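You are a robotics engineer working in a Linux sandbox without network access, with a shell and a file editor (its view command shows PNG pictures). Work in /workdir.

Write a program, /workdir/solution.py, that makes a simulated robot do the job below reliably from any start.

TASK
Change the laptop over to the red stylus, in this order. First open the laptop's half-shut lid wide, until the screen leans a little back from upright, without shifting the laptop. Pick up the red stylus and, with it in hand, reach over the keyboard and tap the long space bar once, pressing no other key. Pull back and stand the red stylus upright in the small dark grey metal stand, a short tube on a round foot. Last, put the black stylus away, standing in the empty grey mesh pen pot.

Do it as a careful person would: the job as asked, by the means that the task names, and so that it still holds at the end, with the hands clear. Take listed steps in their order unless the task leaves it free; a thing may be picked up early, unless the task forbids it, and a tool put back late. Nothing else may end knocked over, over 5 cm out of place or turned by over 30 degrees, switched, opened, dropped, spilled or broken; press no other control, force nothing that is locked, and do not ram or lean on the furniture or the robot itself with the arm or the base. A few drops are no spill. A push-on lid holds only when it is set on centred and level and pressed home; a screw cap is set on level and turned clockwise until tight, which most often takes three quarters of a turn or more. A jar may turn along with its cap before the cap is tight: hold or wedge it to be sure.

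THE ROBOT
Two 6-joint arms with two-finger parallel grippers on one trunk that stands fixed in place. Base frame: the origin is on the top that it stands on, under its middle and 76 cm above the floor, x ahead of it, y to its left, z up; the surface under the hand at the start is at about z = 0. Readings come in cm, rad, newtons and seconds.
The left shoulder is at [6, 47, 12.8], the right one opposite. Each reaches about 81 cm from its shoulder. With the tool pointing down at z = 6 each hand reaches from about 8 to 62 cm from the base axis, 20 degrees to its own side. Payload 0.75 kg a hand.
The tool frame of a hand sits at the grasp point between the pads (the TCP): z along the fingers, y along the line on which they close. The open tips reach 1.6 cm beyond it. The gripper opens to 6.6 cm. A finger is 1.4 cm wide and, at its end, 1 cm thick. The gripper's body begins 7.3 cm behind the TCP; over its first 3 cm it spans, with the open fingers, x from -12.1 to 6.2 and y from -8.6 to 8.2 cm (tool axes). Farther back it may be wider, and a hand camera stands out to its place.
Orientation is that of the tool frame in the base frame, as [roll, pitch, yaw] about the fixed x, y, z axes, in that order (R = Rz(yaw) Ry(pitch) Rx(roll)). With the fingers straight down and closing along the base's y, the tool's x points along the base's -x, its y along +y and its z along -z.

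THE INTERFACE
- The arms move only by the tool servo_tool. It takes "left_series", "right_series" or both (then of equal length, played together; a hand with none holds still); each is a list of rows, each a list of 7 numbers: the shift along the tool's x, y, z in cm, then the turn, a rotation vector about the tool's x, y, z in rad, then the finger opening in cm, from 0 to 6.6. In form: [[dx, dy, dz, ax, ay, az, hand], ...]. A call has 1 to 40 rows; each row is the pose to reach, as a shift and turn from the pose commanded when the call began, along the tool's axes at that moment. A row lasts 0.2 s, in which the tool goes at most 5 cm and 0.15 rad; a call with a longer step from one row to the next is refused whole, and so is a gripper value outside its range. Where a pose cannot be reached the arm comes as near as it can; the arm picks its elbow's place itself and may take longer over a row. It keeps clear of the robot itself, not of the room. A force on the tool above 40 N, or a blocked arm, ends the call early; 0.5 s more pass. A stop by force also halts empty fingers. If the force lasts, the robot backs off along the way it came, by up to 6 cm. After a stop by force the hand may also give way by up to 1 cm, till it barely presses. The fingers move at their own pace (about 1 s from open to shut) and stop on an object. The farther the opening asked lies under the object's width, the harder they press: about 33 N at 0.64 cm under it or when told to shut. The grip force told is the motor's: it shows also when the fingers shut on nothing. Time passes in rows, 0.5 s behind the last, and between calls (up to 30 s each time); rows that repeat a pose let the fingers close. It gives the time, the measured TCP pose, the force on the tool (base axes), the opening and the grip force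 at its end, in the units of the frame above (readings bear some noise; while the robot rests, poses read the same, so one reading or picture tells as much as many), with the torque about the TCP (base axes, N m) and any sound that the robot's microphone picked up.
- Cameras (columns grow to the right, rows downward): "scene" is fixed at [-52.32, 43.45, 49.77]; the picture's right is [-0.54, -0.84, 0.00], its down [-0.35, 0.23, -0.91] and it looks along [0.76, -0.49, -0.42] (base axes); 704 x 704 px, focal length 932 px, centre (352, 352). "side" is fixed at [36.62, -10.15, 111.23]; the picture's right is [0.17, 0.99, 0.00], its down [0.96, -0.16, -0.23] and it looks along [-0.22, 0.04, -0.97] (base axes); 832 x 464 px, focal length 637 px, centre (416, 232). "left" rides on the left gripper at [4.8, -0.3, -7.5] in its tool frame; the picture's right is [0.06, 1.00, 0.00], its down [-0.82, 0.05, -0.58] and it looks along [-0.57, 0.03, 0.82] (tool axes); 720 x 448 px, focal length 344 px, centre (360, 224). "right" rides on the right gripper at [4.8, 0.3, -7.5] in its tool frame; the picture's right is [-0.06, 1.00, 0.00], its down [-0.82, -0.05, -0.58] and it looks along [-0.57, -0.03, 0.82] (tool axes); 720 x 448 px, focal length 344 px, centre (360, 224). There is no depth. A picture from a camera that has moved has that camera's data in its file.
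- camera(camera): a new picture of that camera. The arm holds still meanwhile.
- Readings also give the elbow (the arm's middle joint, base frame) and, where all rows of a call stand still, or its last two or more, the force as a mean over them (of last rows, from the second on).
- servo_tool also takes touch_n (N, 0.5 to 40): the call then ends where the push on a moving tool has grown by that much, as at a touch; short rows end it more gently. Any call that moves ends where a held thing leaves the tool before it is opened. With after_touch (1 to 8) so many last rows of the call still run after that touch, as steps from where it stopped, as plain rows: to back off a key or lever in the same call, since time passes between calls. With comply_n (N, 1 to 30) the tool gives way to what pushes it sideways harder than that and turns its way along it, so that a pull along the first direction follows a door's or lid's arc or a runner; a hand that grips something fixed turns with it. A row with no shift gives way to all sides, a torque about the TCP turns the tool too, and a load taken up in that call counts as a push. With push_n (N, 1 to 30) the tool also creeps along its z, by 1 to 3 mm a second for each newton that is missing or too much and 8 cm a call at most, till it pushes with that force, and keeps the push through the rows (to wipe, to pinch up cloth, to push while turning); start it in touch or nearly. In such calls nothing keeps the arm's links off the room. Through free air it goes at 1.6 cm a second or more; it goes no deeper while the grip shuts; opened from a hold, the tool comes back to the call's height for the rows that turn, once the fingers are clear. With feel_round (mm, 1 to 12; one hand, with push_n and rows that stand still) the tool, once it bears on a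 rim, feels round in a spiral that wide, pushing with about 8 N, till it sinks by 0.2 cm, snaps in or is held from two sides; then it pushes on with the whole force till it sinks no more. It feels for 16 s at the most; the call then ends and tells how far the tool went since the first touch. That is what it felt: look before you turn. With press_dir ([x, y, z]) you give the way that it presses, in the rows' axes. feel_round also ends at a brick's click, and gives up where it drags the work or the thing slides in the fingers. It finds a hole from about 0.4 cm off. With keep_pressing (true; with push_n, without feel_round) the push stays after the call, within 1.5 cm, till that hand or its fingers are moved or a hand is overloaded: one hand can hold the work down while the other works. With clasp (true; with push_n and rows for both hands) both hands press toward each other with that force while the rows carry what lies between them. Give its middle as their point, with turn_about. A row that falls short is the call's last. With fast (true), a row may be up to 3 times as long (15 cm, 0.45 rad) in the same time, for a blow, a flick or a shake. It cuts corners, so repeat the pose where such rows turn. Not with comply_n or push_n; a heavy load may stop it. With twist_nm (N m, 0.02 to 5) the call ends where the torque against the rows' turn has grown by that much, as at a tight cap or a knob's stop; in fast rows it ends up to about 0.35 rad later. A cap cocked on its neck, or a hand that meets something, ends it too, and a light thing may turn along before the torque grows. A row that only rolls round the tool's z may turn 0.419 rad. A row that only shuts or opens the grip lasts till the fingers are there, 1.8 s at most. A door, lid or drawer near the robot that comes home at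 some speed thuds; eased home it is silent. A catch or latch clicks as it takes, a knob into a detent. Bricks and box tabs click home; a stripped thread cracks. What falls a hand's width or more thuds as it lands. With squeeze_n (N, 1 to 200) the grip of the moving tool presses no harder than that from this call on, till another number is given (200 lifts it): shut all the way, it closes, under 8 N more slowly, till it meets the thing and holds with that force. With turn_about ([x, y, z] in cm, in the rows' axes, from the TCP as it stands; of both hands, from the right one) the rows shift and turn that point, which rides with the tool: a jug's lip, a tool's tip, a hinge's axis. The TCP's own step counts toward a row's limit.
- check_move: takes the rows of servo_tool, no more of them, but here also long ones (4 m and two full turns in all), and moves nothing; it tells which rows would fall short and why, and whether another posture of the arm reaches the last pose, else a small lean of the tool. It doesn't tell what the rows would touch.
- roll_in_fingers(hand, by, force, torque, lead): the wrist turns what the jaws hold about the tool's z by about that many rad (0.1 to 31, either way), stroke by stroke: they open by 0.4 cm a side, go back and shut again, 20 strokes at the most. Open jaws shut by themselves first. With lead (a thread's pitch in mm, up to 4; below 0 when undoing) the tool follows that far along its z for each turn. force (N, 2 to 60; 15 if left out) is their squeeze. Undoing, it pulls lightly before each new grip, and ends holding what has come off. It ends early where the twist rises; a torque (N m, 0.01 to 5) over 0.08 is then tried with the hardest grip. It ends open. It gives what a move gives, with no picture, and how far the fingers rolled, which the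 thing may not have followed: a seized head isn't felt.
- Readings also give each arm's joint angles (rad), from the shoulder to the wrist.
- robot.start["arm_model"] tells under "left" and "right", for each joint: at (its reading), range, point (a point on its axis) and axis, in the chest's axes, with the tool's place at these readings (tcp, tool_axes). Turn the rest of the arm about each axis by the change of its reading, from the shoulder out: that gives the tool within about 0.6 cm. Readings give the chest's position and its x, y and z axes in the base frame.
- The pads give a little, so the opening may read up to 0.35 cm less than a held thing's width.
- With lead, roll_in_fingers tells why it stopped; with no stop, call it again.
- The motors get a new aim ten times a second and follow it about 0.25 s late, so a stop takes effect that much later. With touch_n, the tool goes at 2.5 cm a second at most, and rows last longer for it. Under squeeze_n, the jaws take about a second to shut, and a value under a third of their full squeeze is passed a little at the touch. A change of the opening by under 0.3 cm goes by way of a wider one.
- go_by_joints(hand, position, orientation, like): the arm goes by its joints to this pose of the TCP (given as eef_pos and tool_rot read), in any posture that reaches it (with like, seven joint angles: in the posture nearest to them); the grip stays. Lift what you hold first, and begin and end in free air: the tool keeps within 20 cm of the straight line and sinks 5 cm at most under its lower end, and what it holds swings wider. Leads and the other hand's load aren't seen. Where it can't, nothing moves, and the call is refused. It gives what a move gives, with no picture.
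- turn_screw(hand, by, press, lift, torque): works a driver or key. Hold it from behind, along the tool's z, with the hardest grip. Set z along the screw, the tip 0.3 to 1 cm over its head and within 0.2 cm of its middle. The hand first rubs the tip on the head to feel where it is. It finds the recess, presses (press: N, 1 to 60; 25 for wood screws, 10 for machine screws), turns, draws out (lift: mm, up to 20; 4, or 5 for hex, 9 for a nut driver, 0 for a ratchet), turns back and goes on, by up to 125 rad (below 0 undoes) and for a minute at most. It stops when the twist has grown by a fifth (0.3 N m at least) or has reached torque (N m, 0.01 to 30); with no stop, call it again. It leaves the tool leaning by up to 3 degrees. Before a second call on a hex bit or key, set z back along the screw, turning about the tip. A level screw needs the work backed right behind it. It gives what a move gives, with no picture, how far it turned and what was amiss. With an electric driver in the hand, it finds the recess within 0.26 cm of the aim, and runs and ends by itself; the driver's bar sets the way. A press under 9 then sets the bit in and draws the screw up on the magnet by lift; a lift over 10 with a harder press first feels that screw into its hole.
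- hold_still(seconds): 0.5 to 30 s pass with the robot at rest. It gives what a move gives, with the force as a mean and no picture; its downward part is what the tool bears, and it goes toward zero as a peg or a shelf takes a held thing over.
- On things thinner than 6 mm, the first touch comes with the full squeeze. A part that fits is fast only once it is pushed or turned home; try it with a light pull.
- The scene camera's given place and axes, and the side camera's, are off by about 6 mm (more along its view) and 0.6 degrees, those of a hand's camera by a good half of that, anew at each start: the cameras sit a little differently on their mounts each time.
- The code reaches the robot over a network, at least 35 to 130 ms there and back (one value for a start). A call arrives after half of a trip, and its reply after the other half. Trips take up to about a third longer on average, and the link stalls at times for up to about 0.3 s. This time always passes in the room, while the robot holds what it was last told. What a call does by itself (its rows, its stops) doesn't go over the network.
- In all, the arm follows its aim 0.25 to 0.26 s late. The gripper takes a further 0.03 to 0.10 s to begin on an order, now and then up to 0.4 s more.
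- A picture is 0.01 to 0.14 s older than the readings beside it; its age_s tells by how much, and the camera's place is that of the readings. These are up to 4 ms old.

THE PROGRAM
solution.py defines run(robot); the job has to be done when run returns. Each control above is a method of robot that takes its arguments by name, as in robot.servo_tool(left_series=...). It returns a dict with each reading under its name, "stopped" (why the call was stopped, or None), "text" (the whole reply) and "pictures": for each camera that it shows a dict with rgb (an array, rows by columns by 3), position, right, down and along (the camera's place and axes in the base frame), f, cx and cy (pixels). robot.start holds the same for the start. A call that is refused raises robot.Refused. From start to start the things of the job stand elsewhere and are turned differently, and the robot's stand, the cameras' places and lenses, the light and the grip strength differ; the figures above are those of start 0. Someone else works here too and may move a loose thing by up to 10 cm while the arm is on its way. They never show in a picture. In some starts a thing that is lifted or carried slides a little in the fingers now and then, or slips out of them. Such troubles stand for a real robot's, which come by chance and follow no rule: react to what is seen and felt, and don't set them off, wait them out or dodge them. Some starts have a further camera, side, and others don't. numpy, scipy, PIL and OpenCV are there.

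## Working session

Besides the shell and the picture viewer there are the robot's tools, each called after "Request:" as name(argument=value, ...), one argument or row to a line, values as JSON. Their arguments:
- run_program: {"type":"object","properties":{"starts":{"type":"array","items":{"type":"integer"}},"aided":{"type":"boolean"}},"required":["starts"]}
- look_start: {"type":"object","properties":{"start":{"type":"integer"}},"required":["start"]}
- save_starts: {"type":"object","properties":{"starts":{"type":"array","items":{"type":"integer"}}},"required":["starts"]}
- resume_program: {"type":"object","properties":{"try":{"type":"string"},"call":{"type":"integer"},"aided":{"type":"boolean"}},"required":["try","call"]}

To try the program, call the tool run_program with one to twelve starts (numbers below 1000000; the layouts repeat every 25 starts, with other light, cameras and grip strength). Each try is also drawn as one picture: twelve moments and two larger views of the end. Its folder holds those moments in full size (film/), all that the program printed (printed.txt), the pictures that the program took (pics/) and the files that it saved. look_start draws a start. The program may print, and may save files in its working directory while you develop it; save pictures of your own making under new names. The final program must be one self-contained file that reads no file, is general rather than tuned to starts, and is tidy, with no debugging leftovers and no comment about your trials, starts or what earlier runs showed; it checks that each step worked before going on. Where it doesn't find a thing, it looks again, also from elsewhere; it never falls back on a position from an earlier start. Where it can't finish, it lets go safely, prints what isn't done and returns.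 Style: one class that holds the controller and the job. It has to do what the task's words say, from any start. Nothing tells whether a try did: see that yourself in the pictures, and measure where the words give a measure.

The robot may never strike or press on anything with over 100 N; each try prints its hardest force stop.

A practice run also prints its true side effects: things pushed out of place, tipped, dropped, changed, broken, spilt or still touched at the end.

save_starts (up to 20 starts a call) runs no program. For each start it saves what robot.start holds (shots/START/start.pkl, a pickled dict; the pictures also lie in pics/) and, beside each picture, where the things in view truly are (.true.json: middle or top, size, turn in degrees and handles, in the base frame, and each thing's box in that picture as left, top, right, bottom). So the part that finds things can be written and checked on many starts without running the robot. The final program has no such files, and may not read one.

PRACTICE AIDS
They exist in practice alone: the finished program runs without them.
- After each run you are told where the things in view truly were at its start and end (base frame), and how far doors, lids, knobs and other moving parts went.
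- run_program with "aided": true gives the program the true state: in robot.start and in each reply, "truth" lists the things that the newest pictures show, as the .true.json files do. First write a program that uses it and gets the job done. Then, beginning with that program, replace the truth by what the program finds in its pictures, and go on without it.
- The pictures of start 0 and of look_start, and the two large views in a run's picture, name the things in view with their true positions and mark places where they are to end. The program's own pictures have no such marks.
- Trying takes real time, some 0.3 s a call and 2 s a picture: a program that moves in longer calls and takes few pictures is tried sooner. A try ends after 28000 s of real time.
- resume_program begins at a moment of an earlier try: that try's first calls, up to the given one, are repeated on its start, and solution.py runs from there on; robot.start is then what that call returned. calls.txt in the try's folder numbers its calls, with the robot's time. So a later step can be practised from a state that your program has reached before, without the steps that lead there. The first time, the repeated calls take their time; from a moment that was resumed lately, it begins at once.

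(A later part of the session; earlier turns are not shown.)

```bash
cd /workdir; mkdir -p dev; cat > dev/summ.py <<'E'
import pickle,json,glob,sys,os
import numpy as np
for s in range(0,40):
    d=pickle.load(open(f'shots/{s}/start.pkl','rb'))
    th={}
    allt=[]
    for f in glob.glob(f'shots/{s}/pics/*.true.json'):
        for t in json.load(open(f))['things']:
            t.pop('box',None)
            if t not in allt: allt.append(t)
    print('==',s,list(d['pictures']), 'L',d['left_eef_pos'],'R',d['right_eef_pos'], 'cam',d['pictures']['scene']['position'],d['pictures']['scene']['f'], 'sh',d['arm_model']['left']['point'][1])
    for t in allt:
        if 'key' in t['name'] or t['name']=='trackpad': continue
        if t['name']=='laptop lid': print('   lid',t['centre'],t['handles'],t['axis'],t['pivot'],t['now'],t['shut_open'])
        elif t['name']=='space bar': print('   space',t['centre'])
        elif 'top' in t: continue
        else: print('  ',t['name'],t.get('centre'),t.get('size'),t.get('yaw'))
E
python3 dev/summ.py
```

```text
== 0 ['scene', 'right', 'left', 'side'] L [30.93, 17.38, 33.08] R [30.02, -47.01, 32.61] cam [-52.32  43.45  49.77] 931.6 sh [6.0, 47.0, 0.0]
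   lid [42.2, 10.2, 7.8] [[32.7, 9.4, 13.9]] [-0.09, 1.0, 0.0] [51.0, 11.0, 0.9] 35.0 [0.0, 105.0]
   stylus [15.1, 8.8, 0.5] [12.2, 1.4, 0.9] -160.0
   space [39.5, 12.3, 1.1]
   stylus [9.6, 26.5, 0.5] [12.2, 1.4, 0.9] -135.0
   mug [33.0, -46.0, 5.3] [11.6, 7.8, 9.5] 115.0
   coaster [33.8, -47.6, 0.3] [10.0, 10.0, 0.6] -90.0
== 1 ['scene', 'right', 'left', 'side'] L [29.88, 19.06, 33.06] R [27.14, -10.48, 32.99] cam [-37.6   55.26  55.59] 803.2 sh [6.0, 47.0, 0.0]
   lid [47.2, 10.2, 7.8] [[37.7, 9.4, 13.9]] [-0.09, 1.0, 0.0] [56.0, 11.0, 0.9] 35.0 [0.0, 105.0]
   stylus [15.9, 0.5, 0.5] [12.2, 1.4, 0.9] -138.0
   space [44.5, 12.3, 1.1]
   stylus [15.8, 16.8, 0.5] [12.2, 1.4, 0.9] -135.0
   stylus stand [16.7, -14.6, 2.5] [4.8, 4.8, 5.0] -138.0
   pen pot [46.1, -13.1, 4.9] [8.0, 8.0, 9.8] -97.0
   computer mouse [17.5, -26.0, 1.9] [6.3, 11.2, 3.8] 6.0
== 2 ['scene', 'right', 'left', 'side'] L [29.25, 20.06, 33.11] R [30.06, -46.99, 32.59] cam [-49.06  46.4   57.15] 890.7 sh [6.0, 47.0, 0.0]
   lid [42.2, 15.2, 7.8] [[32.7, 14.4, 13.9]] [-0.09, 1.0, 0.0] [51.0, 16.0, 0.9] 35.0 [0.0, 105.0]
   stylus [10.3, 3.2, 0.5] [12.2, 1.4, 0.9] -72.0
   space [39.5, 17.3, 1.1]
   stylus [15.8, 28.1, 0.5] [12.2, 1.4, 0.9] -69.0
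   mug [33.0, -41.0, 5.3] [11.6, 7.8, 9.5] 115.0
   coaster [33.8, -42.6, 0.3] [10.0, 10.0, 0.6] -90.0
   teaspoon [35.0, -50.5, 0.7] [14.0, 2.9, 1.4] -6.0
== 3 ['scene', 'right', 'left', 'side'] L [26.45, 12.02, 33.0] R [25.56, -13.84, 33.02] cam [ -31.44 -153.34   85.22] 967.1 sh [6.0, 47.0, 0.0]
   lid [42.2, 5.2, 7.8] [[32.7, 4.4, 13.9]] [-0.09, 1.0, 0.0] [51.0, 6.0, 0.9] 35.0 [0.0, 105.0]
   stylus [18.9, -1.0, 0.5] [12.2, 1.4, 0.9] -179.0
   space [39.5, 7.3, 1.1]
   stylus [11.1, 16.4, 0.5] [12.2, 1.4, 0.9] -168.0
== 4 ['scene', 'right', 'left', 'side'] L [29.9, 19.0, 33.07] R [30.04, -47.01, 32.61] cam [-27.56  58.12  47.19] 692.7 sh [6.0, 47.0, 0.0]
   lid [42.2, 15.2, 7.8] [[32.7, 14.4, 13.9]] [-0.09, 1.0, 0.0] [51.0, 16.0, 0.9] 35.0 [0.0, 105.0]
   stylus [12.7, 7.7, 0.5] [12.2, 1.4, 0.9] 65.0
   space [39.5, 17.3, 1.1]
   stylus [23.8, 11.6, 0.5] [12.2, 1.4, 0.9] -98.0
   mug [33.0, -41.0, 5.3] [11.6, 7.8, 9.5] 115.0
   coaster [33.8, -42.6, 0.3] [10.0, 10.0, 0.6] -90.0
   teaspoon [35.0, -50.5, 0.7] [14.0, 2.9, 1.4] -6.0
== 5 ['scene', 'right', 'left', 'side'] L [26.58, 11.73, 33.06] R [25.73, -13.44, 33.09] cam [  37.14 -120.04   62.34] 967.1 sh [6.0, 47.0, 0.0]
   lid [42.2, 5.2, 7.8] [[32.7, 4.4, 13.9]] [-0.09, 1.0, 0.0] [51.0, 6.0, 0.9] 35.0 [0.0, 105.0]
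   stylus [14.4, 6.4, 0.5] [12.2, 1.4, 0.9] -79.0
   space [39.5, 7.3, 1.1]
   stylus [23.3, 29.5, 0.5] [12.2, 1.4, 0.9] -98.0
   stylus stand [24.1, -26.9, 2.5] [4.8, 4.8, 5.0] 174.0
== 6 ['scene', 'right', 'left', 'side'] L [30.5, 18.16, 33.0] R [30.05, -46.99, 32.64] cam [-26.08  59.64  44.21] 789.9 sh [6.0, 47.0, 0.0]
   lid [42.2, 10.2, 7.8] [[32.7, 9.4, 13.9]] [-0.09, 1.0, 0.0] [51.0, 11.0, 0.9] 35.0 [0.0, 105.0]
   stylus [24.0, 2.3, 0.5] [12.2, 1.4, 0.9] -98.0
   space [39.5, 12.3, 1.1]
   stylus [7.3, 18.4, 0.5] [12.2, 1.4, 0.9] 17.0
   mug [33.0, -46.0, 5.3] [11.6, 7.8, 9.5] 115.0
   coaster [33.8, -47.6, 0.3] [10.0, 10.0, 0.6] -90.0
== 7 ['scene', 'right', 'left', 'side'] L [27.59, 9.24, 33.04] R [26.22, -12.4, 33.01] cam [-22.27  64.56  38.73] 812.3 sh [6.0, 47.0, 0.0]
   lid [42.2, 5.2, 7.8] [[32.7, 4.4, 13.9]] [-0.09, 1.0, 0.0] [51.0, 6.0, 0.9] 35.0 [0.0, 105.0]
   stylus [14.2, -8.7, 0.5] [12.2, 1.4, 0.9] 21.0
   space [39.5, 7.3, 1.1]
   stylus [13.1, 10.2, 0.5] [12.2, 1.4, 0.9] 125.0
   pen pot [35.9, -20.5, 4.9] [8.0, 8.0, 9.8] 90.0
   stylus stand [24.6, -19.0, 2.5] [4.8, 4.8, 5.0] -167.0
== 8 ['scene', 'right', 'left', 'side'] L [29.69, 19.35, 33.08] R [30.04, -47.02, 32.66] cam [-54.61  41.95  51.11] 693.3 sh [6.0, 47.0, 0.0]
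   lid [42.2, 10.2, 7.8] [[32.7, 9.4, 13.9]] [-0.09, 1.0, 0.0] [51.0, 11.0, 0.9] 35.0 [0.0, 105.0]
   stylus [11.8, -0.8, 0.5] [12.2, 1.4, 0.9] 140.0
   space [39.5, 12.3, 1.1]
   stylus [19.2, 26.4, 0.5] [12.2, 1.4, 0.9] 22.0
   mug [33.0, -46.0, 5.3] [11.6, 7.8, 9.5] 115.0
   coaster [33.8, -47.6, 0.3] [10.0, 10.0, 0.6] -90.0
   teaspoon [35.0, -55.5, 0.7] [14.0, 2.9, 1.4] -6.0
== 9 ['scene', 'right', 'left', 'side'] L [26.99, 23.02, 33.12] R [30.04, -47.02, 32.61] cam [ 12.65 -92.54  48.57] 967.1 sh [6.0, 47.0, 0.0]
   lid [42.2, 15.2, 7.8] [[32.7, 14.4, 13.9]] [-0.09, 1.0, 0.0] [51.0, 16.0, 0.9] 35.0 [0.0, 105.0]
   stylus [12.0, 9.5, 0.5] [12.2, 1.4, 0.9] 64.0
   space [39.5, 17.3, 1.1]
   stylus [16.8, 38.5, 0.5] [12.2, 1.4, 0.9] 21.0
   mug [33.0, -41.0, 5.3] [11.6, 7.8, 9.5] 115.0
   coaster [33.8, -42.6, 0.3] [10.0, 10.0, 0.6] -90.0
   teaspoon [35.0, -50.5, 0.7] [14.0, 2.9, 1.4] -6.0
== 10 ['scene', 'right', 'left', 'side'] L [26.63, 11.45, 32.93] R [27.45, -9.47, 32.89] cam [-27.1   71.91  42.81] 898.1 sh [6.0, 47.0, 0.0]
   lid [42.2, 5.2, 7.8] [[32.7, 4.4, 13.9]] [-0.09, 1.0, 0.0] [51.0, 6.0, 0.9] 35.0 [0.0, 105.0]
   stylus [20.3, 2.8, 0.5] [12.2, 1.4, 0.9] 39.0
   space [39.5, 7.3, 1.1]
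   stylus [11.6, 24.7, 0.5] [12.2, 1.4, 0.9] 139.0
   stylus stand [21.7, -13.4, 2.5] [4.8, 4.8, 5.0] 180.0
== 11 ['scene', 'right', 'left', 'side'] L [26.73, 11.36, 32.99] R [26.97, -10.74, 33.03] cam [  71.13 -113.34   44.68] 967.1 sh [6.0, 47.0, 0.0]
   lid [47.2, 10.2, 7.8] [[37.7, 9.4, 13.9]] [-0.09, 1.0, 0.0] [56.0, 11.0, 0.9] 35.0 [0.0, 105.0]
   stylus [12.8, -2.0, 0.5] [12.2, 1.4, 0.9] -121.0
   space [44.5, 12.3, 1.1]
   stylus [12.8, 14.6, 0.5] [12.2, 1.4, 0.9] 142.0
   stylus stand [28.9, -21.7, 2.5] [4.8, 4.8, 5.0] -21.0
   computer mouse [17.5, -26.0, 1.9] [6.3, 11.2, 3.8] 6.0
   pen pot [46.8, -21.6, 4.9] [8.0, 8.0, 9.8] -55.0
== 12 ['scene', 'right', 'left', 'side'] L [30.73, 17.75, 33.01] R [27.33, -9.81, 32.94] cam [-34.07  68.86  38.47] 838.7 sh [6.0, 47.0, 0.0]
   lid [37.2, 10.2, 7.8] [[27.7, 9.4, 13.9]] [-0.09, 1.0, 0.0] [46.0, 11.0, 0.9] 35.0 [0.0, 105.0]
   stylus [14.4, -3.4, 0.5] [12.2, 1.4, 0.9] 30.0
   space [34.5, 12.3, 1.1]
   stylus [4.3, 27.6, 0.5] [12.2, 1.4, 0.9] 94.0
   stylus stand [21.7, -11.5, 2.5] [4.8, 4.8, 5.0] -16.0
== 13 ['scene', 'right', 'left', 'side'] L [27.04, 22.94, 35.62] R [30.07, -46.99, 32.61] cam [  24.32 -131.4    40.56] 967.1 sh [6.0, 47.0, 0.0]
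   lid [47.2, 10.2, 7.8] [[37.7, 9.4, 13.9]] [-0.09, 1.0, 0.0] [56.0, 11.0, 0.9] 35.0 [0.0, 105.0]
   stylus [13.2, 11.5, 0.5] [12.2, 1.4, 0.9] -158.0
   space [44.5, 12.3, 1.1]
   stylus [13.1, 29.2, 0.5] [12.2, 1.4, 0.9] 28.0
   mug [38.0, -46.0, 5.3] [11.6, 7.8, 9.5] 115.0
   coaster [38.8, -47.6, 0.3] [10.0, 10.0, 0.6] -90.0
   memory card [24.2, -36.5, 0.1] [2.4, 0.2, 3.2] -20.0
   teaspoon [40.0, -55.5, 0.7] [14.0, 2.9, 1.4] -6.0
   sticky notes [51.0, -52.0, 0.5] [7.6, 7.6, 1.0] -76.0
== 14 ['scene', 'right', 'left', 'side'] L [25.61, 13.75, 33.05] R [30.05, -46.98, 32.6] cam [-42.46 -71.47  58.65] 648.5 sh [6.0, 47.0, 0.0]
   lid [42.2, 10.2, 7.8] [[32.7, 9.4, 13.9]] [-0.09, 1.0, 0.0] [51.0, 11.0, 0.9] 35.0 [0.0, 105.0]
   stylus [20.3, -1.6, 0.5] [12.2, 1.4, 0.9] 135.0
   space [39.5, 12.3, 1.1]
   stylus [16.0, 25.3, 0.5] [12.2, 1.4, 0.9] -114.0
   mug [33.0, -46.0, 5.3] [11.6, 7.8, 9.5] 115.0
   coaster [33.8, -47.6, 0.3] [10.0, 10.0, 0.6] -90.0
   teaspoon [35.0, -55.5, 0.7] [14.0, 2.9, 1.4] -6.0
== 15 ['scene', 'right', 'left', 'side'] L [30.44, 18.27, 33.03] R [30.06, -47.0, 32.61] cam [-30.3   55.93  55.78] 791.5 sh [6.0, 47.0, 0.0]
   lid [42.2, 10.2, 7.8] [[32.7, 9.4, 13.9]] [-0.09, 1.0, 0.0] [51.0, 11.0, 0.9] 35.0 [0.0, 105.0]
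   stylus [8.6, 6.5, 0.5] [12.2, 1.4, 0.9] 72.0
   space [39.5, 12.3, 1.1]
   stylus [8.9, 19.9, 0.5] [12.2, 1.4, 0.9] -115.0
   mug [33.0, -46.0, 5.3] [11.6, 7.8, 9.5] 115.0
   coaster [33.8, -47.6, 0.3] [10.0, 10.0, 0.6] -90.0
== 16 ['scene', 'right', 'left', 'side'] L [29.91, 19.05, 33.05] R [30.05, -47.0, 32.62] cam [-23.09  63.75  48.71] 835.7 sh [6.0, 47.0, 0.0]
   lid [42.2, 15.2, 7.8] [[32.7, 14.4, 13.9]] [-0.09, 1.0, 0.0] [51.0, 16.0, 0.9] 35.0 [0.0, 105.0]
   stylus [19.0, 10.6, 0.5] [12.2, 1.4, 0.9] -159.0
   space [39.5, 17.3, 1.1]
   stylus [14.6, 26.1, 0.5] [12.2, 1.4, 0.9] -171.0
   mug [33.0, -41.0, 5.3] [11.6, 7.8, 9.5] 115.0
   coaster [33.8, -42.6, 0.3] [10.0, 10.0, 0.6] -90.0
   teaspoon [35.0, -50.5, 0.7] [14.0, 2.9, 1.4] -6.0
   laptop [40.0, 15.0, 0.7] [32.5, 22.7, 1.4] -85.0
== 17 ['scene', 'right', 'left', 'side'] L [29.62, 19.47, 33.1] R [27.21, -10.1, 32.95] cam [107.12  -2.49  57.77] 871.9 sh [6.0, 47.0, 0.0]
   lid [52.2, 10.2, 7.8] [[42.7, 9.4, 13.9]] [-0.09, 1.0, 0.0] [61.0, 10.9, 0.9] 35.0 [0.0, 105.0]
   stylus [18.4, 1.1, 0.5] [12.2, 1.4, 0.9] 33.0
   space [49.5, 12.3, 1.1]
   stylus [20.0, 20.6, 0.5] [12.2, 1.4, 0.9] 72.0
   stylus stand [29.1, -8.0, 2.5] [4.8, 4.8, 5.0] -51.0
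   computer mouse [22.5, -26.0, 1.9] [6.3, 11.2, 3.8] 6.0
   pen pot [49.3, -25.2, 4.9] [8.0, 8.0, 9.8] -34.0
   laptop [50.0, 10.0, 0.7] [32.5, 22.7, 1.4] -85.0
== 18 ['scene', 'right', 'left', 'side'] L [25.7, 13.47, 35.14] R [27.0, -10.62, 32.96] cam [-39.27  62.1   34.52] 909.8 sh [6.0, 47.0, 0.0]
   lid [47.2, 10.2, 7.8] [[37.7, 9.4, 13.9]] [-0.09, 1.0, 0.0] [56.0, 11.0, 0.9] 35.0 [0.0, 105.0]
   stylus [14.1, 3.9, 0.5] [12.2, 1.4, 0.9] -145.0
   space [44.5, 12.3, 1.1]
   stylus [25.4, 12.8, 0.5] [12.2, 1.4, 0.9] -115.0
   stylus stand [30.8, -11.1, 2.5] [4.8, 4.8, 5.0] -92.0
   computer mouse [17.5, -26.0, 1.9] [6.3, 11.2, 3.8] 6.0
   pen pot [50.8, -16.1, 4.9] [8.0, 8.0, 9.8] 179.0
== 19 ['scene', 'right', 'left', 'side'] L [27.02, 10.72, 32.99] R [27.68, -8.81, 32.97] cam [-32.12  52.42  54.92] 867.9 sh [6.0, 47.0, 0.0]
   lid [47.2, 5.2, 7.8] [[37.7, 4.4, 13.9]] [-0.09, 1.0, 0.0] [56.0, 6.0, 0.9] 35.0 [0.0, 105.0]
   stylus [28.2, 0.2, 0.5] [12.2, 1.4, 0.9] 98.0
   space [44.5, 7.3, 1.1]
   stylus [24.0, 19.3, 0.5] [12.2, 1.4, 0.9] 68.0
   pen pot [32.1, -23.7, 4.9] [8.0, 8.0, 9.8] -6.0
   stylus stand [15.8, -4.5, 2.5] [4.8, 4.8, 5.0] -52.0
== 20 ['scene', 'right', 'left', 'side'] L [26.0, 13.0, 33.04] R [30.03, -47.01, 32.61] cam [-40.43  45.03  49.32] 912.1 sh [6.0, 47.0, 0.0]
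   lid [52.2, 10.2, 7.8] [[42.7, 9.4, 13.9]] [-0.09, 1.0, 0.0] [61.0, 11.0, 0.9] 35.0 [0.0, 105.0]
   stylus [13.8, 2.7, 0.5] [12.2, 1.4, 0.9] -107.0
   space [49.5, 12.3, 1.1]
   stylus [18.7, 18.1, 0.5] [12.2, 1.4, 0.9] -78.0
   mug [43.0, -46.0, 5.3] [11.6, 7.8, 9.5] 115.0
   memory card [29.2, -36.5, 0.1] [2.4, 0.2, 3.2] -20.0
   coaster [43.8, -47.6, 0.3] [10.0, 10.0, 0.6] -90.0
   teaspoon [45.0, -55.5, 0.7] [14.0, 2.9, 1.4] -6.0
   computer mouse [22.5, -26.0, 1.9] [6.3, 11.2, 3.8] 6.0
   notebook [28.0, -70.0, 0.7] [15.5, 21.0, 1.3] -98.0
== 21 ['scene', 'right', 'left', 'side'] L [27.2, 10.2, 32.97] R [27.57, -9.16, 32.96] cam [ -6.7  -89.18  50.53] 669.2 sh [6.0, 47.0, 0.0]
   lid [47.2, 5.2, 7.8] [[37.7, 4.4, 13.9]] [-0.09, 1.0, 0.0] [56.0, 6.0, 0.9] 35.0 [0.0, 105.0]
   stylus [15.3, 0.1, 0.5] [12.2, 1.4, 0.9] -7.0
   space [44.5, 7.3, 1.1]
   stylus [16.5, 26.3, 0.5] [12.2, 1.4, 0.9] 83.0
   stylus stand [26.8, -16.0, 2.5] [4.8, 4.8, 5.0] 6.0
== 22 ['scene', 'right', 'left', 'side'] L [29.53, 19.7, 33.13] R [30.02, -47.0, 32.59] cam [-51.29  50.37  50.73] 823.1 sh [6.0, 47.0, 0.0]
   lid [42.2, 10.2, 7.8] [[32.7, 9.4, 13.9]] [-0.09, 1.0, 0.0] [51.0, 11.0, 0.9] 35.0 [0.0, 105.0]
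   stylus [13.4, 7.8, 0.5] [12.2, 1.4, 0.9] 65.0
   space [39.5, 12.3, 1.1]
   stylus [12.8, 32.8, 0.5] [12.2, 1.4, 0.9] 146.0
   mug [33.0, -46.0, 5.3] [11.6, 7.8, 9.5] 115.0
   coaster [33.8, -47.6, 0.3] [10.0, 10.0, 0.6] -90.0
   pen pot [28.2, -28.7, 4.9] [8.0, 8.0, 9.8] 88.0
   teaspoon [35.0, -55.5, 0.7] [14.0, 2.9, 1.4] -6.0
== 23 ['scene', 'right', 'left', 'side'] L [29.53, 19.56, 33.1] R [30.05, -47.01, 32.66] cam [-26.96  65.8   39.91] 722.4 sh [6.0, 47.0, 0.0]
   lid [42.2, 15.2, 7.8] [[32.7, 14.4, 13.9]] [-0.09, 1.0, 0.0] [51.0, 16.0, 0.9] 35.0 [0.0, 105.0]
   stylus [9.5, 12.4, 0.5] [12.2, 1.4, 0.9] 178.0
   space [39.5, 17.3, 1.1]
   stylus [5.4, 23.0, 0.5] [12.2, 1.4, 0.9] -14.0
   mug [33.0, -41.0, 5.3] [11.6, 7.8, 9.5] 115.0
   coaster [33.8, -42.6, 0.3] [10.0, 10.0, 0.6] -90.0
   teaspoon [35.0, -50.5, 0.7] [14.0, 2.9, 1.4] -6.0
== 24 ['scene', 'right', 'left', 'side'] L [29.44, 19.83, 33.04] R [27.77, -8.46, 33.0] cam [-47.82  54.16  40.48] 892.3 sh [6.0, 47.0, 0.0]
   lid [52.2, 10.2, 7.8] [[42.7, 9.4, 13.9]] [-0.09, 1.0, 0.0] [61.0, 10.9, 0.9] 35.0 [0.0, 105.0]
   stylus [22.2, 6.5, 0.5] [12.2, 1.4, 0.9] 180.0
   space [49.5, 12.3, 1.1]
   stylus [24.7, 26.6, 0.5] [12.2, 1.4, 0.9] -42.0
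   stylus stand [18.1, -4.2, 2.5] [4.8, 4.8, 5.0] 50.0
   computer mouse [22.5, -26.0, 1.9] [6.3, 11.2, 3.8] 6.0
== 25 ['scene', 'right', 'left', 'side'] L [30.64, 17.89, 33.13] R [30.04, -47.01, 32.59] cam [-45.83  55.9   35.57] 897.7 sh [6.0, 47.0, 0.0]
   lid [42.2, 10.2, 7.8] [[32.7, 9.4, 13.9]] [-0.09, 1.0, 0.0] [51.0, 11.0, 0.9] 35.0 [0.0, 105.0]
   stylus [15.1, 8.8, 0.5] [12.2, 1.4, 0.9] -160.0
   space [39.5, 12.3, 1.1]
   stylus [9.6, 26.5, 0.5] [12.2, 1.4, 0.9] -135.0
   mug [33.0, -46.0, 5.3] [11.6, 7.8, 9.5] 115.0
   coaster [33.8, -47.6, 0.3] [10.0, 10.0, 0.6] -90.0
== 26 ['scene', 'right', 'left', 'side'] L [25.81, 13.24, 33.05] R [27.07, -10.61, 32.98] cam [  43.36 -110.88   55.47] 967.1 sh [6.0, 47.0, 0.0]
   lid [47.2, 10.2, 7.8] [[37.7, 9.4, 13.9]] [-0.09, 1.0, 0.0] [56.0, 11.0, 0.9] 35.0 [0.0, 105.0]
   stylus [15.9, 0.5, 0.5] [12.2, 1.4, 0.9] -138.0
   space [44.5, 12.3, 1.1]
   stylus [15.8, 16.8, 0.5] [12.2, 1.4, 0.9] -135.0
   stylus stand [16.7, -14.6, 2.5] [4.8, 4.8, 5.0] -138.0
   pen pot [46.1, -13.1, 4.9] [8.0, 8.0, 9.8] -97.0
   computer mouse [17.5, -26.0, 1.9] [6.3, 11.2, 3.8] 6.0
== 27 ['scene', 'right', 'left', 'side'] L [29.29, 20.01, 33.09] R [30.05, -47.03, 32.57] cam [-48.01  53.24  46.36] 892.0 sh [6.0, 47.0, 0.0]
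   lid [42.2, 15.2, 7.8] [[32.7, 14.4, 13.9]] [-0.09, 1.0, 0.0] [51.0, 16.0, 0.9] 35.0 [0.0, 105.0]
   stylus [10.3, 3.2, 0.5] [12.2, 1.4, 0.9] -72.0
   space [39.5, 17.3, 1.1]
   stylus [15.8, 28.1, 0.5] [12.2, 1.4, 0.9] -69.0
   mug [33.0, -41.0, 5.3] [11.6, 7.8, 9.5] 115.0
   coaster [33.8, -42.6, 0.3] [10.0, 10.0, 0.6] -90.0
   teaspoon [35.0, -50.5, 0.7] [14.0, 2.9, 1.4] -6.0
== 28 ['scene', 'right', 'left', 'side'] L [27.69, 8.91, 32.99] R [26.79, -11.25, 32.99] cam [-43.82  59.31  47.46] 778.7 sh [6.0, 47.0, 0.0]
   lid [42.2, 5.2, 7.8] [[32.7, 4.4, 13.9]] [-0.09, 1.0, 0.0] [51.0, 6.0, 0.9] 35.0 [0.0, 105.0]
   stylus [18.9, -1.0, 0.5] [12.2, 1.4, 0.9] -179.0
   space [39.5, 7.3, 1.1]
   stylus [11.1, 16.4, 0.5] [12.2, 1.4, 0.9] -168.0
== 29 ['scene', 'right', 'left', 'side'] L [27.85, 21.86, 33.08] R [30.01, -47.02, 32.62] cam [-74.    61.36  57.2 ] 967.1 sh [6.0, 47.0, 0.0]
   lid [42.2, 15.2, 7.8] [[32.7, 14.4, 13.9]] [-0.09, 1.0, 0.0] [51.0, 16.0, 0.9] 35.0 [0.0, 105.0]
   stylus [12.7, 7.7, 0.5] [12.2, 1.4, 0.9] 65.0
   space [39.5, 17.3, 1.1]
   stylus [23.8, 11.6, 0.5] [12.2, 1.4, 0.9] -98.0
   mug [33.0, -41.0, 5.3] [11.6, 7.8, 9.5] 115.0
   coaster [33.8, -42.6, 0.3] [10.0, 10.0, 0.6] -90.0
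   teaspoon [35.0, -50.5, 0.7] [14.0, 2.9, 1.4] -6.0
== 30 ['scene', 'right', 'left', 'side'] L [26.54, 11.86, 33.05] R [26.18, -12.5, 33.03] cam [ 20.79 -90.25  43.97] 776.8 sh [6.0, 47.0, 0.0]
   lid [42.2, 5.2, 7.8] [[32.7, 4.4, 13.9]] [-0.09, 1.0, 0.0] [51.0, 6.0, 0.9] 35.0 [0.0, 105.0]
   stylus [14.4, 6.4, 0.5] [12.2, 1.4, 0.9] -79.0
   space [39.5, 7.3, 1.1]
   stylus [23.3, 29.5, 0.5] [12.2, 1.4, 0.9] -98.0
   stylus stand [24.1, -26.9, 2.5] [4.8, 4.8, 5.0] 174.0
== 31 ['scene', 'right', 'left', 'side'] L [25.7, 13.5, 32.98] R [30.01, -46.99, 32.64] cam [-93.44 102.08  50.99] 967.1 sh [6.0, 47.0, 0.0]
   lid [42.2, 10.2, 7.8] [[32.7, 9.4, 13.9]] [-0.09, 1.0, 0.0] [51.0, 11.0, 0.9] 35.0 [0.0, 105.0]
   stylus [24.0, 2.3, 0.5] [12.2, 1.4, 0.9] -98.0
   space [39.5, 12.3, 1.1]
   stylus [7.3, 18.4, 0.5] [12.2, 1.4, 0.9] 17.0
   mug [33.0, -46.0, 5.3] [11.6, 7.8, 9.5] 115.0
   coaster [33.8, -47.6, 0.3] [10.0, 10.0, 0.6] -90.0
   teaspoon [35.0, -55.5, 0.7] [14.0, 2.9, 1.4] -6.0
   pen pot [26.2, -28.0, 4.9] [8.0, 8.0, 9.8] -30.0
== 32 ['scene', 'right', 'left', 'side'] L [30.07, 47.02, 32.88] R [26.62, -11.66, 33.0] cam [-68.69 -74.68  54.13] 967.1 sh [6.0, 47.0, 0.0]
   lid [42.2, 5.2, 7.8] [[32.7, 4.4, 13.9]] [-0.09, 1.0, 0.0] [51.0, 6.0, 0.9] 35.0 [0.0, 105.0]
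   stylus [14.2, -8.7, 0.5] [12.2, 1.4, 0.9] 21.0
   space [39.5, 7.3, 1.1]
   stylus [13.1, 10.2, 0.5] [12.2, 1.4, 0.9] 125.0
   pen pot [35.9, -20.5, 4.9] [8.0, 8.0, 9.8] 90.0
   charging plug [30.0, 47.6, 0.4] [0.9, 0.8, 3.2] 180.0
   stylus stand [24.6, -19.0, 2.5] [4.8, 4.8, 5.0] -167.0
   charging cord [22.3, 53.4, 0.2] None None
== 33 ['scene', 'right', 'left', 'side'] L [30.52, 18.1, 33.06] R [30.04, -47.03, 32.64] cam [-41.34  58.2   44.57] 661.0 sh [6.0, 47.0, 0.0]
   lid [42.2, 10.2, 7.8] [[32.7, 9.4, 13.9]] [-0.09, 1.0, 0.0] [51.0, 11.0, 0.9] 35.0 [0.0, 105.0]
   stylus [11.8, -0.8, 0.5] [12.2, 1.4, 0.9] 140.0
   space [39.5, 12.3, 1.1]
   stylus [19.2, 26.4, 0.5] [12.2, 1.4, 0.9] 22.0
   mug [33.0, -46.0, 5.3] [11.6, 7.8, 9.5] 115.0
   coaster [33.8, -47.6, 0.3] [10.0, 10.0, 0.6] -90.0
== 34 ['scene', 'right', 'left', 'side'] L [30.96, 28.21, 33.14] R [30.04, -47.02, 32.59] cam [91.12 39.42 57.55] 627.4 sh [6.0, 47.0, 0.0]
   lid [42.2, 15.2, 7.8] [[32.7, 14.4, 13.9]] [-0.09, 1.0, 0.0] [51.0, 16.0, 0.9] 35.0 [0.0, 105.0]
   stylus [12.0, 9.5, 0.5] [12.2, 1.4, 0.9] 64.0
   space [39.5, 17.3, 1.1]
   stylus [16.8, 38.5, 0.5] [12.2, 1.4, 0.9] 21.0
   mug [33.0, -41.0, 5.3] [11.6, 7.8, 9.5] 115.0
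   coaster [33.8, -42.6, 0.3] [10.0, 10.0, 0.6] -90.0
   teaspoon [35.0, -50.5, 0.7] [14.0, 2.9, 1.4] -6.0
   kitchen timer dial [38.0, -68.0, 4.8] None None
   sticky notes [46.0, -47.0, 0.5] [7.6, 7.6, 1.0] -76.0
   laptop [40.0, 15.0, 0.7] [32.5, 22.7, 1.4] -85.0
   memory card [19.2, -31.5, 0.1] [2.4, 0.2, 3.2] -20.0
   kitchen timer [38.0, -68.0, 1.7] [6.2, 6.2, 3.4] -100.0
== 35 ['scene', 'right', 'left', 'side'] L [30.61, 17.83, 33.01] R [26.33, -12.22, 32.96] cam [-36.24  57.84  57.64] 783.7 sh [6.0, 47.0, 0.0]
   lid [42.2, 5.2, 7.8] [[32.7, 4.4, 13.9]] [-0.09, 1.0, 0.0] [51.0, 6.0, 0.9] 35.0 [0.0, 105.0]
   stylus [20.3, 2.8, 0.5] [12.2, 1.4, 0.9] 39.0
   space [39.5, 7.3, 1.1]
   stylus [11.6, 24.7, 0.5] [12.2, 1.4, 0.9] 139.0
   stylus stand [21.7, -13.4, 2.5] [4.8, 4.8, 5.0] 180.0
== 36 ['scene', 'right', 'left', 'side'] L [25.54, 13.82, 33.0] R [27.15, -10.29, 33.05] cam [-41.36  54.66  52.17] 891.9 sh [6.0, 47.0, 0.0]
   lid [47.2, 10.2, 7.8] [[37.7, 9.4, 13.9]] [-0.09, 1.0, 0.0] [56.0, 11.0, 0.9] 35.0 [0.0, 105.0]
   stylus [12.8, -2.0, 0.5] [12.2, 1.4, 0.9] -121.0
   space [44.5, 12.3, 1.1]
   stylus [12.8, 14.6, 0.5] [12.2, 1.4, 0.9] 142.0
   stylus stand [28.9, -21.7, 2.5] [4.8, 4.8, 5.0] -21.0
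   computer mouse [17.5, -26.0, 1.9] [6.3, 11.2, 3.8] 6.0
   pen pot [46.8, -21.6, 4.9] [8.0, 8.0, 9.8] -55.0
== 37 ['scene', 'right', 'left', 'side'] L [26.19, 12.63, 33.0] R [30.08, -46.99, 32.62] cam [-41.61  58.04  54.1 ] 813.2 sh [6.0, 47.0, 0.0]
   lid [37.2, 10.2, 7.8] [[27.7, 9.4, 13.9]] [-0.09, 1.0, 0.0] [46.0, 11.0, 0.9] 35.0 [0.0, 105.0]
   stylus [14.4, -3.4, 0.5] [12.2, 1.4, 0.9] 30.0
   space [34.5, 12.3, 1.1]
   stylus [4.3, 27.6, 0.5] [12.2, 1.4, 0.9] 94.0
   mug [28.0, -46.0, 5.3] [11.6, 7.8, 9.5] 115.0
   coaster [28.8, -47.6, 0.3] [10.0, 10.0, 0.6] -90.0
   teaspoon [30.0, -55.5, 0.7] [14.0, 2.9, 1.4] -6.0
== 38 ['scene', 'right', 'left', 'side'] L [29.84, 19.21, 33.06] R [30.08, -47.0, 32.61] cam [ 18.64 -96.48  38.32] 967.1 sh [6.0, 47.0, 0.0]
   lid [47.2, 10.2, 7.8] [[37.7, 9.4, 13.9]] [-0.09, 1.0, 0.0] [56.0, 11.0, 0.9] 35.0 [0.0, 105.0]
   stylus [13.2, 11.5, 0.5] [12.2, 1.4, 0.9] -158.0
   space [44.5, 12.3, 1.1]
   stylus [13.1, 29.2, 0.5] [12.2, 1.4, 0.9] 28.0
   mug [38.0, -46.0, 5.3] [11.6, 7.8, 9.5] 115.0
   coaster [38.8, -47.6, 0.3] [10.0, 10.0, 0.6] -90.0
   memory card [24.2, -36.5, 0.1] [2.4, 0.2, 3.2] -20.0
   teaspoon [40.0, -55.5, 0.7] [14.0, 2.9, 1.4] -6.0
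== 39 ['scene', 'right', 'left', 'side'] L [29.89, 19.1, 33.04] R [30.06, -46.97, 32.59] cam [-37.75 -79.71  48.95] 623.3 sh [6.0, 47.0, 0.0]
   lid [42.2, 10.2, 7.8] [[32.7, 9.4, 13.9]] [-0.09, 1.0, 0.0] [51.0, 11.0, 0.9] 35.0 [0.0, 105.0]
   stylus [20.3, -1.6, 0.5] [12.2, 1.4, 0.9] 135.0
   space [39.5, 12.3, 1.1]
   stylus [16.0, 25.3, 0.5] [12.2, 1.4, 0.9] -114.0
   mug [33.0, -46.0, 5.3] [11.6, 7.8, 9.5] 115.0
   coaster [33.8, -47.6, 0.3] [10.0, 10.0, 0.6] -90.0
   teaspoon [35.0, -55.5, 0.7] [14.0, 2.9, 1.4] -6.0
```

```bash
cd /workdir; cat > dev/mont.py <<'E'
import sys,cv2,numpy as np
def mont(files,out,cols,w,labels=None):
    ims=[]
    for i,f in enumerate(files):
        im=cv2.imread(f) if isinstance(f,str) else f
        if im is None: continue
        im=cv2.resize(im,(w,int(im.shape[0]*w/im.shape[1])),interpolation=cv2.INTER_AREA if w<im.shape[1] else cv2.INTER_CUBIC)
        cv2.putText(im,str(labels[i]) if labels else str(i),(3,14),0,0.5,(255,255,0),1)
        ims.append(im)
    h=max(i.shape[0] for i in ims)
    ims=[np.pad(i,((0,h-i.shape[0]),(0,0),(0,0))) for i in ims]
    while len(ims)%cols: ims.append(ims[0]*0)
    cv2.imwrite(out,np.vstack([np.hstack(ims[i:i+cols]) for i in range(0,len(ims),cols)]))
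if __name__=='__main__':
    import os
    mont(sys.argv[4:],sys.argv[1],int(sys.argv[2]),int(sys.argv[3]),[os.path.basename(f)[:-4] if 'shots' not in f else f.split('/')[1] for f in sys.argv[4:]])
E
python3 dev/mont.py /tmp/a.png 3 600 $(for i in 1 2 3 4 5 6 7 8 9 10 11 12; do echo shots/$i/pics/000_side.png; done)
python3 dev/mont.py /tmp/b.png 4 450 $(for i in 1 2 3 4 5 9 11 13 14 17 31 34; do echo shots/$i/pics/000_scene.png; done)
```

```text
(no output)
```

View /tmp/a.png

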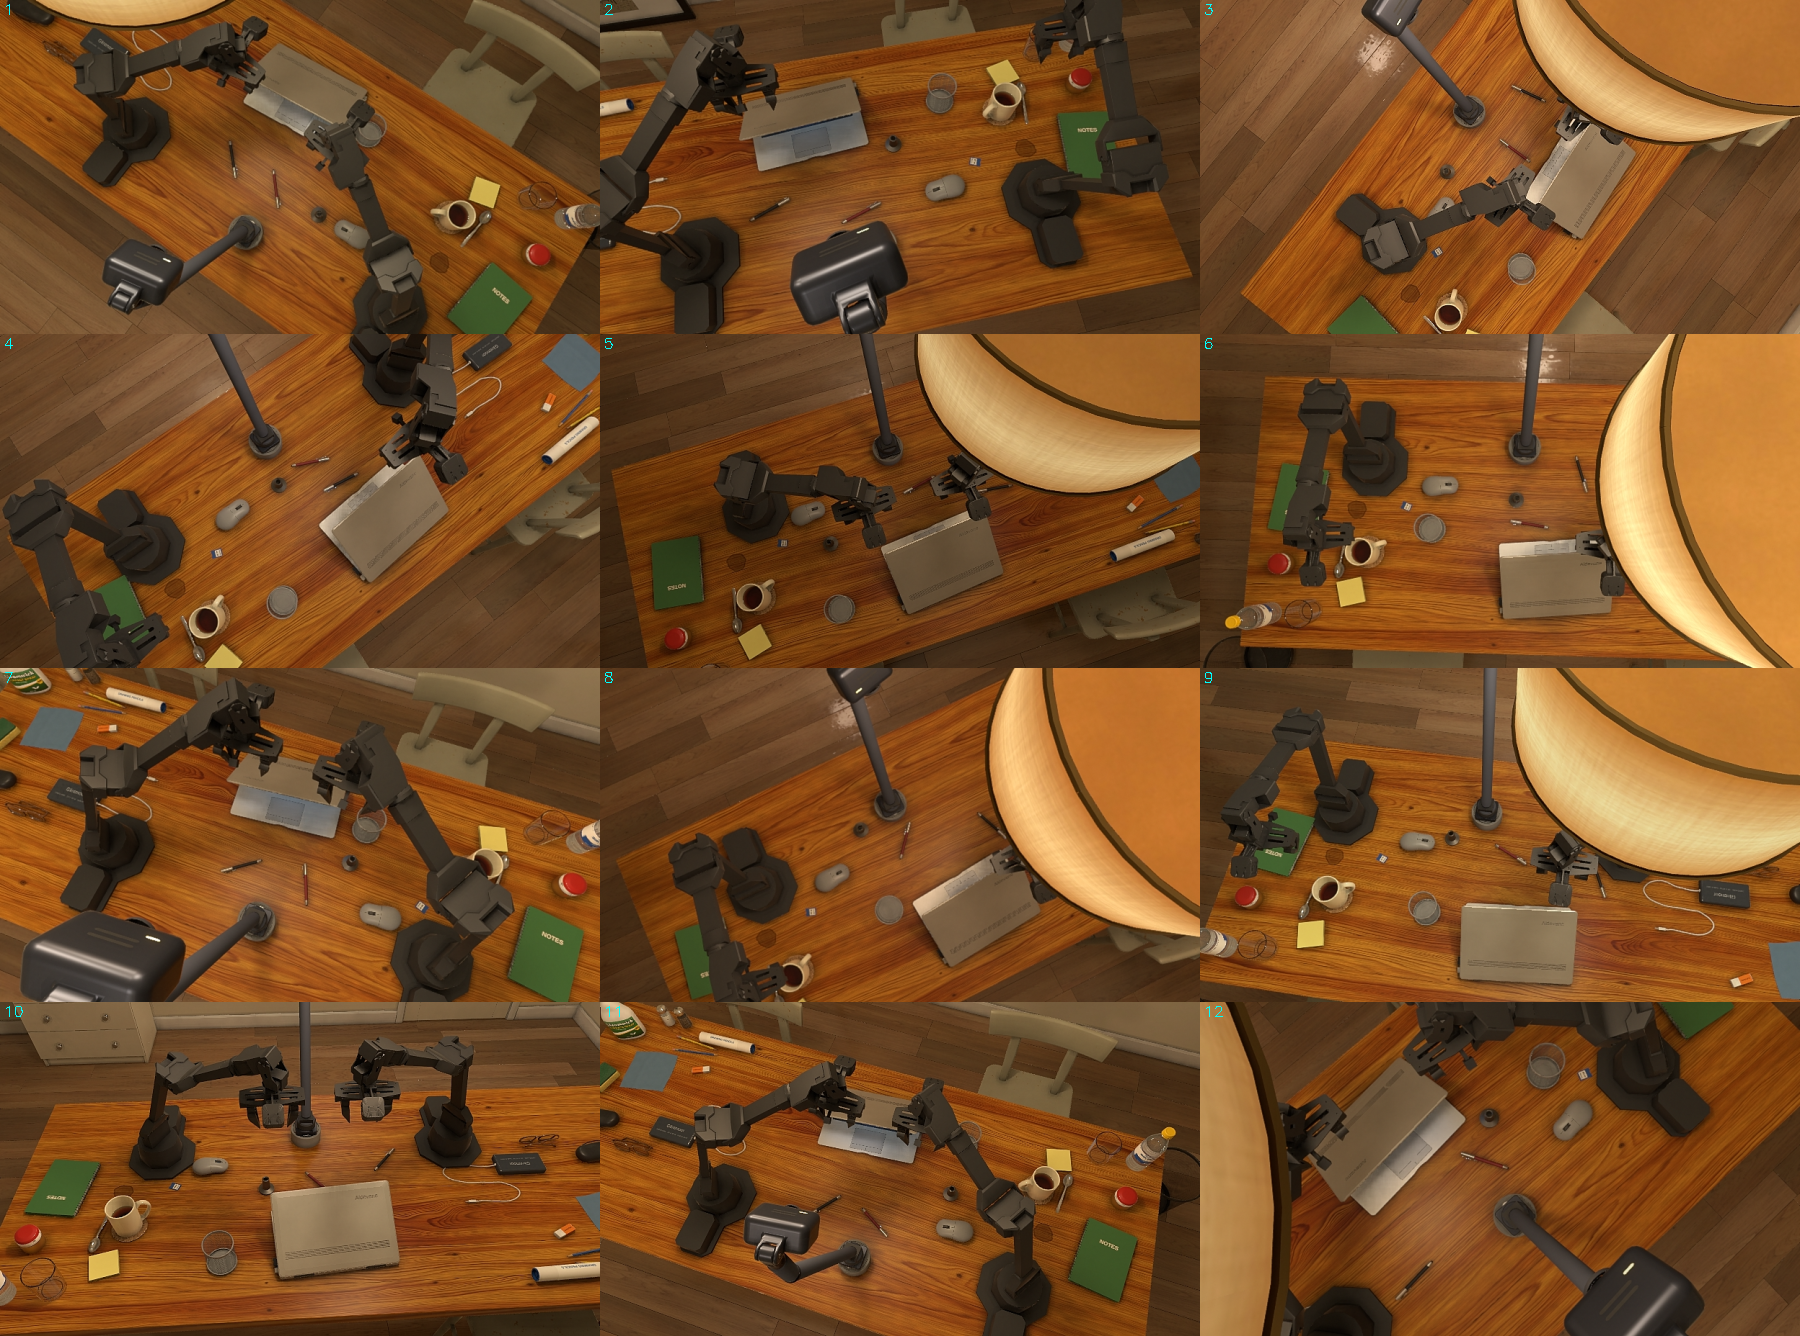

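View /tmp/b.png

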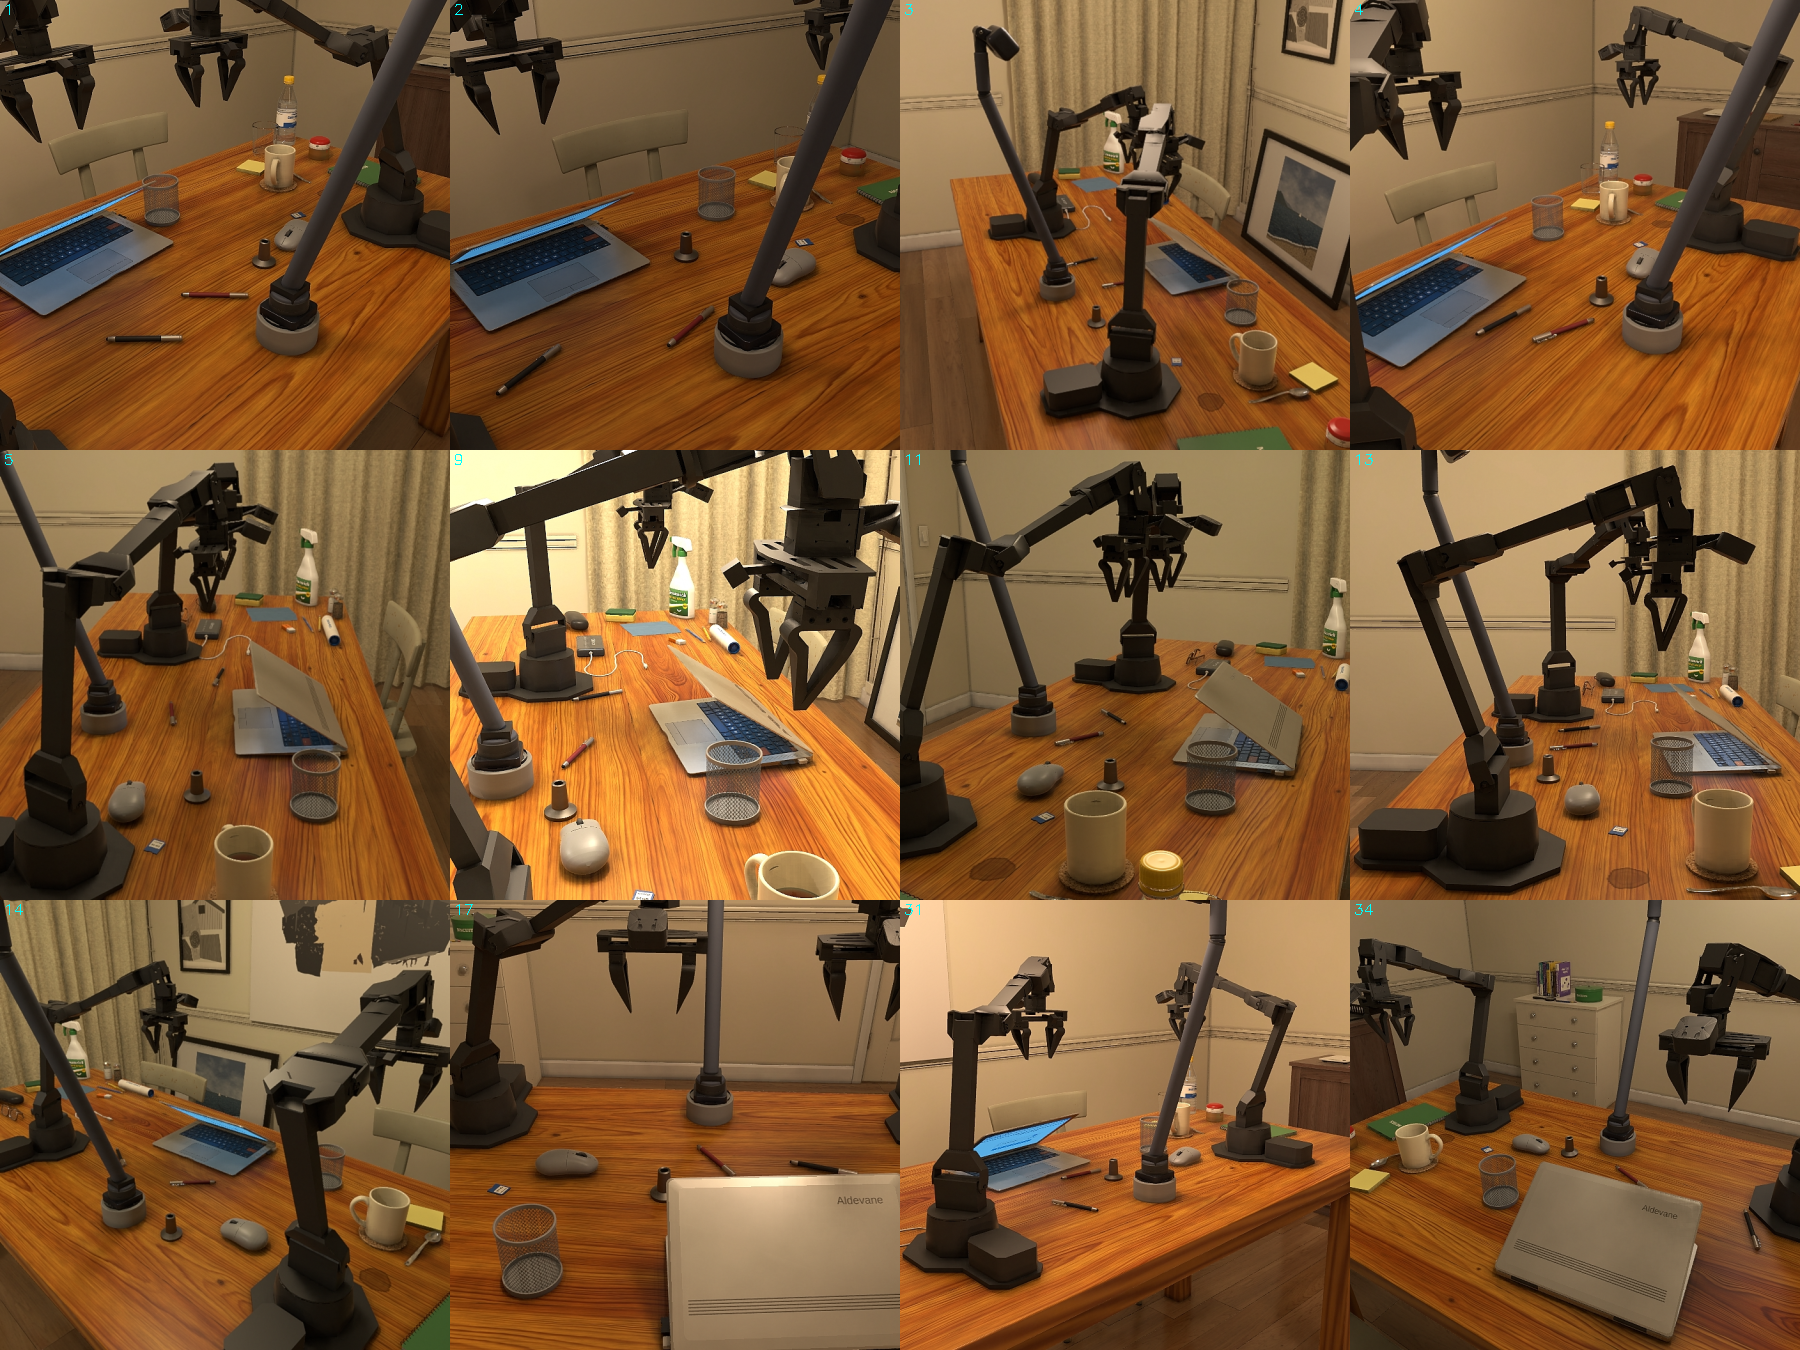

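```bash
cd /workdir; cat > dev/k0.py <<'E'
import pickle,numpy as np
from scipy.spatial.transform import Rotation as Ro
np.set_printoptions(precision=3,suppress=True,linewidth=150)
for s in (1,5):
  d=pickle.load(open(f'shots/{s}/start.pkl','rb'))
  for h in ('left','right'):
    m=d['arm_model'][h]
    R=np.eye(3);t=np.zeros(3)
    print(h)
    for q,p,a in zip(m['at'],m['point'],m['axis']):
        p=np.array(p);a=np.array(a)
        if s==1:print('  ',R@p+t,R@a)
        if np.linalg.norm(a)>0:
            r=Ro.from_rotvec(-q*a/np.linalg.norm(a)).as_matrix()
            t=t+R@(p-r@p);R=R@r
    print('  tcp',R@m['tcp']+t,(R@np.array(m['tool_axes']).T).ravel(), m['range'] if s==1 else '')
E
python3 dev/k0.py
cat > solution.py <<'E'
import pickle,time,numpy as np
def run(robot):
    print([a for a in dir(robot) if not a.startswith('_')])
    t=time.time()
    r=robot.servo_tool(left_series=[[0,0,1,0,0,0,6.6]])
    print(time.time()-t,{k:(v if k not in('pictures','truth','text') else list(v)[:3] if k=='pictures' else len(v)) for k,v in r.items()})
    print(r['text'][-400:])
    t=time.time()
    r=robot.camera(camera='left')
    print(time.time()-t,list(r.keys()),list(r['pictures']))
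    print(r['text'][:400])
    print([t['name'] for t in r['truth']] if isinstance(r['truth'],list) else r['truth'].keys())
    r=robot.check_move(left_series=[[0,-90,1,0,0,0,6.6]])
    print(r)
    r=robot.go_by_joints(hand='left',position=[25,15,28],orientation=[3.14,0.5,3.14])
    print(r['text'])
    r=robot.camera(camera='left')
E
```

```text
left
   [ 6.  47.  -4.8] [ 0.  0. -1.]
   [ 6. 47.  0.] [0. 1. 0.]
   [ 6. 47.  0.] [0. 0. 0.]
   [11.953 47.002 30.006] [0. 1. 0.]
   [11.952 47.001 50.004] [-0.  0. -1.]
   [11.953 46.997 60.007] [0. 1. 0.]
   [11.953 46.994 70.488] [-0.  0. -1.]
  tcp [11.943 46.997 79.988] [ 1.     0.001 -0.001 -0.001  1.    -0.     0.001  0.     1.   ] [[-3.05433, 3.05433], [-1.81514, 1.22173], [0.0, 0.0], [0.03491, 3.10669], [-3.05433, 3.05433], [-1.8326, 2.19911], [-3.05433, 3.05433]]
right
   [  6.  -47.   -4.8] [0. 0. 1.]
   [  6. -47.   0.] [-0.  1.  0.]
   [  6. -47.   0.] [0. 0. 0.]
   [ 11.953 -47.002  30.002] [-0.  1. -0.]
   [ 11.954 -46.997  50.006] [ 0. -0.  1.]
   [ 11.958 -47.002  60.004] [-0.  1.  0.]
   [ 11.957 -46.999  70.475] [0. 0. 1.]
  tcp [ 11.944 -46.997  79.975] [ 1.    -0.001 -0.001  0.001  1.     0.     0.001 -0.     1.   ] [[-3.05433, 3.05433], [-1.81514, 1.22173], [0.0, 0.0], [0.03491, 3.10669], [-3.05433, 3.05433], [-1.8326, 2.19911], [-3.05433, 3.05433]]
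left
  tcp [11.946 47.001 79.976] [ 1.     0.001 -0.001 -0.001  1.     0.     0.001 -0.     1.   ] 
right
  tcp [ 11.946 -47.001  79.986] [ 1.    -0.001 -0.001  0.001  1.    -0.     0.001  0.     1.   ] 
```

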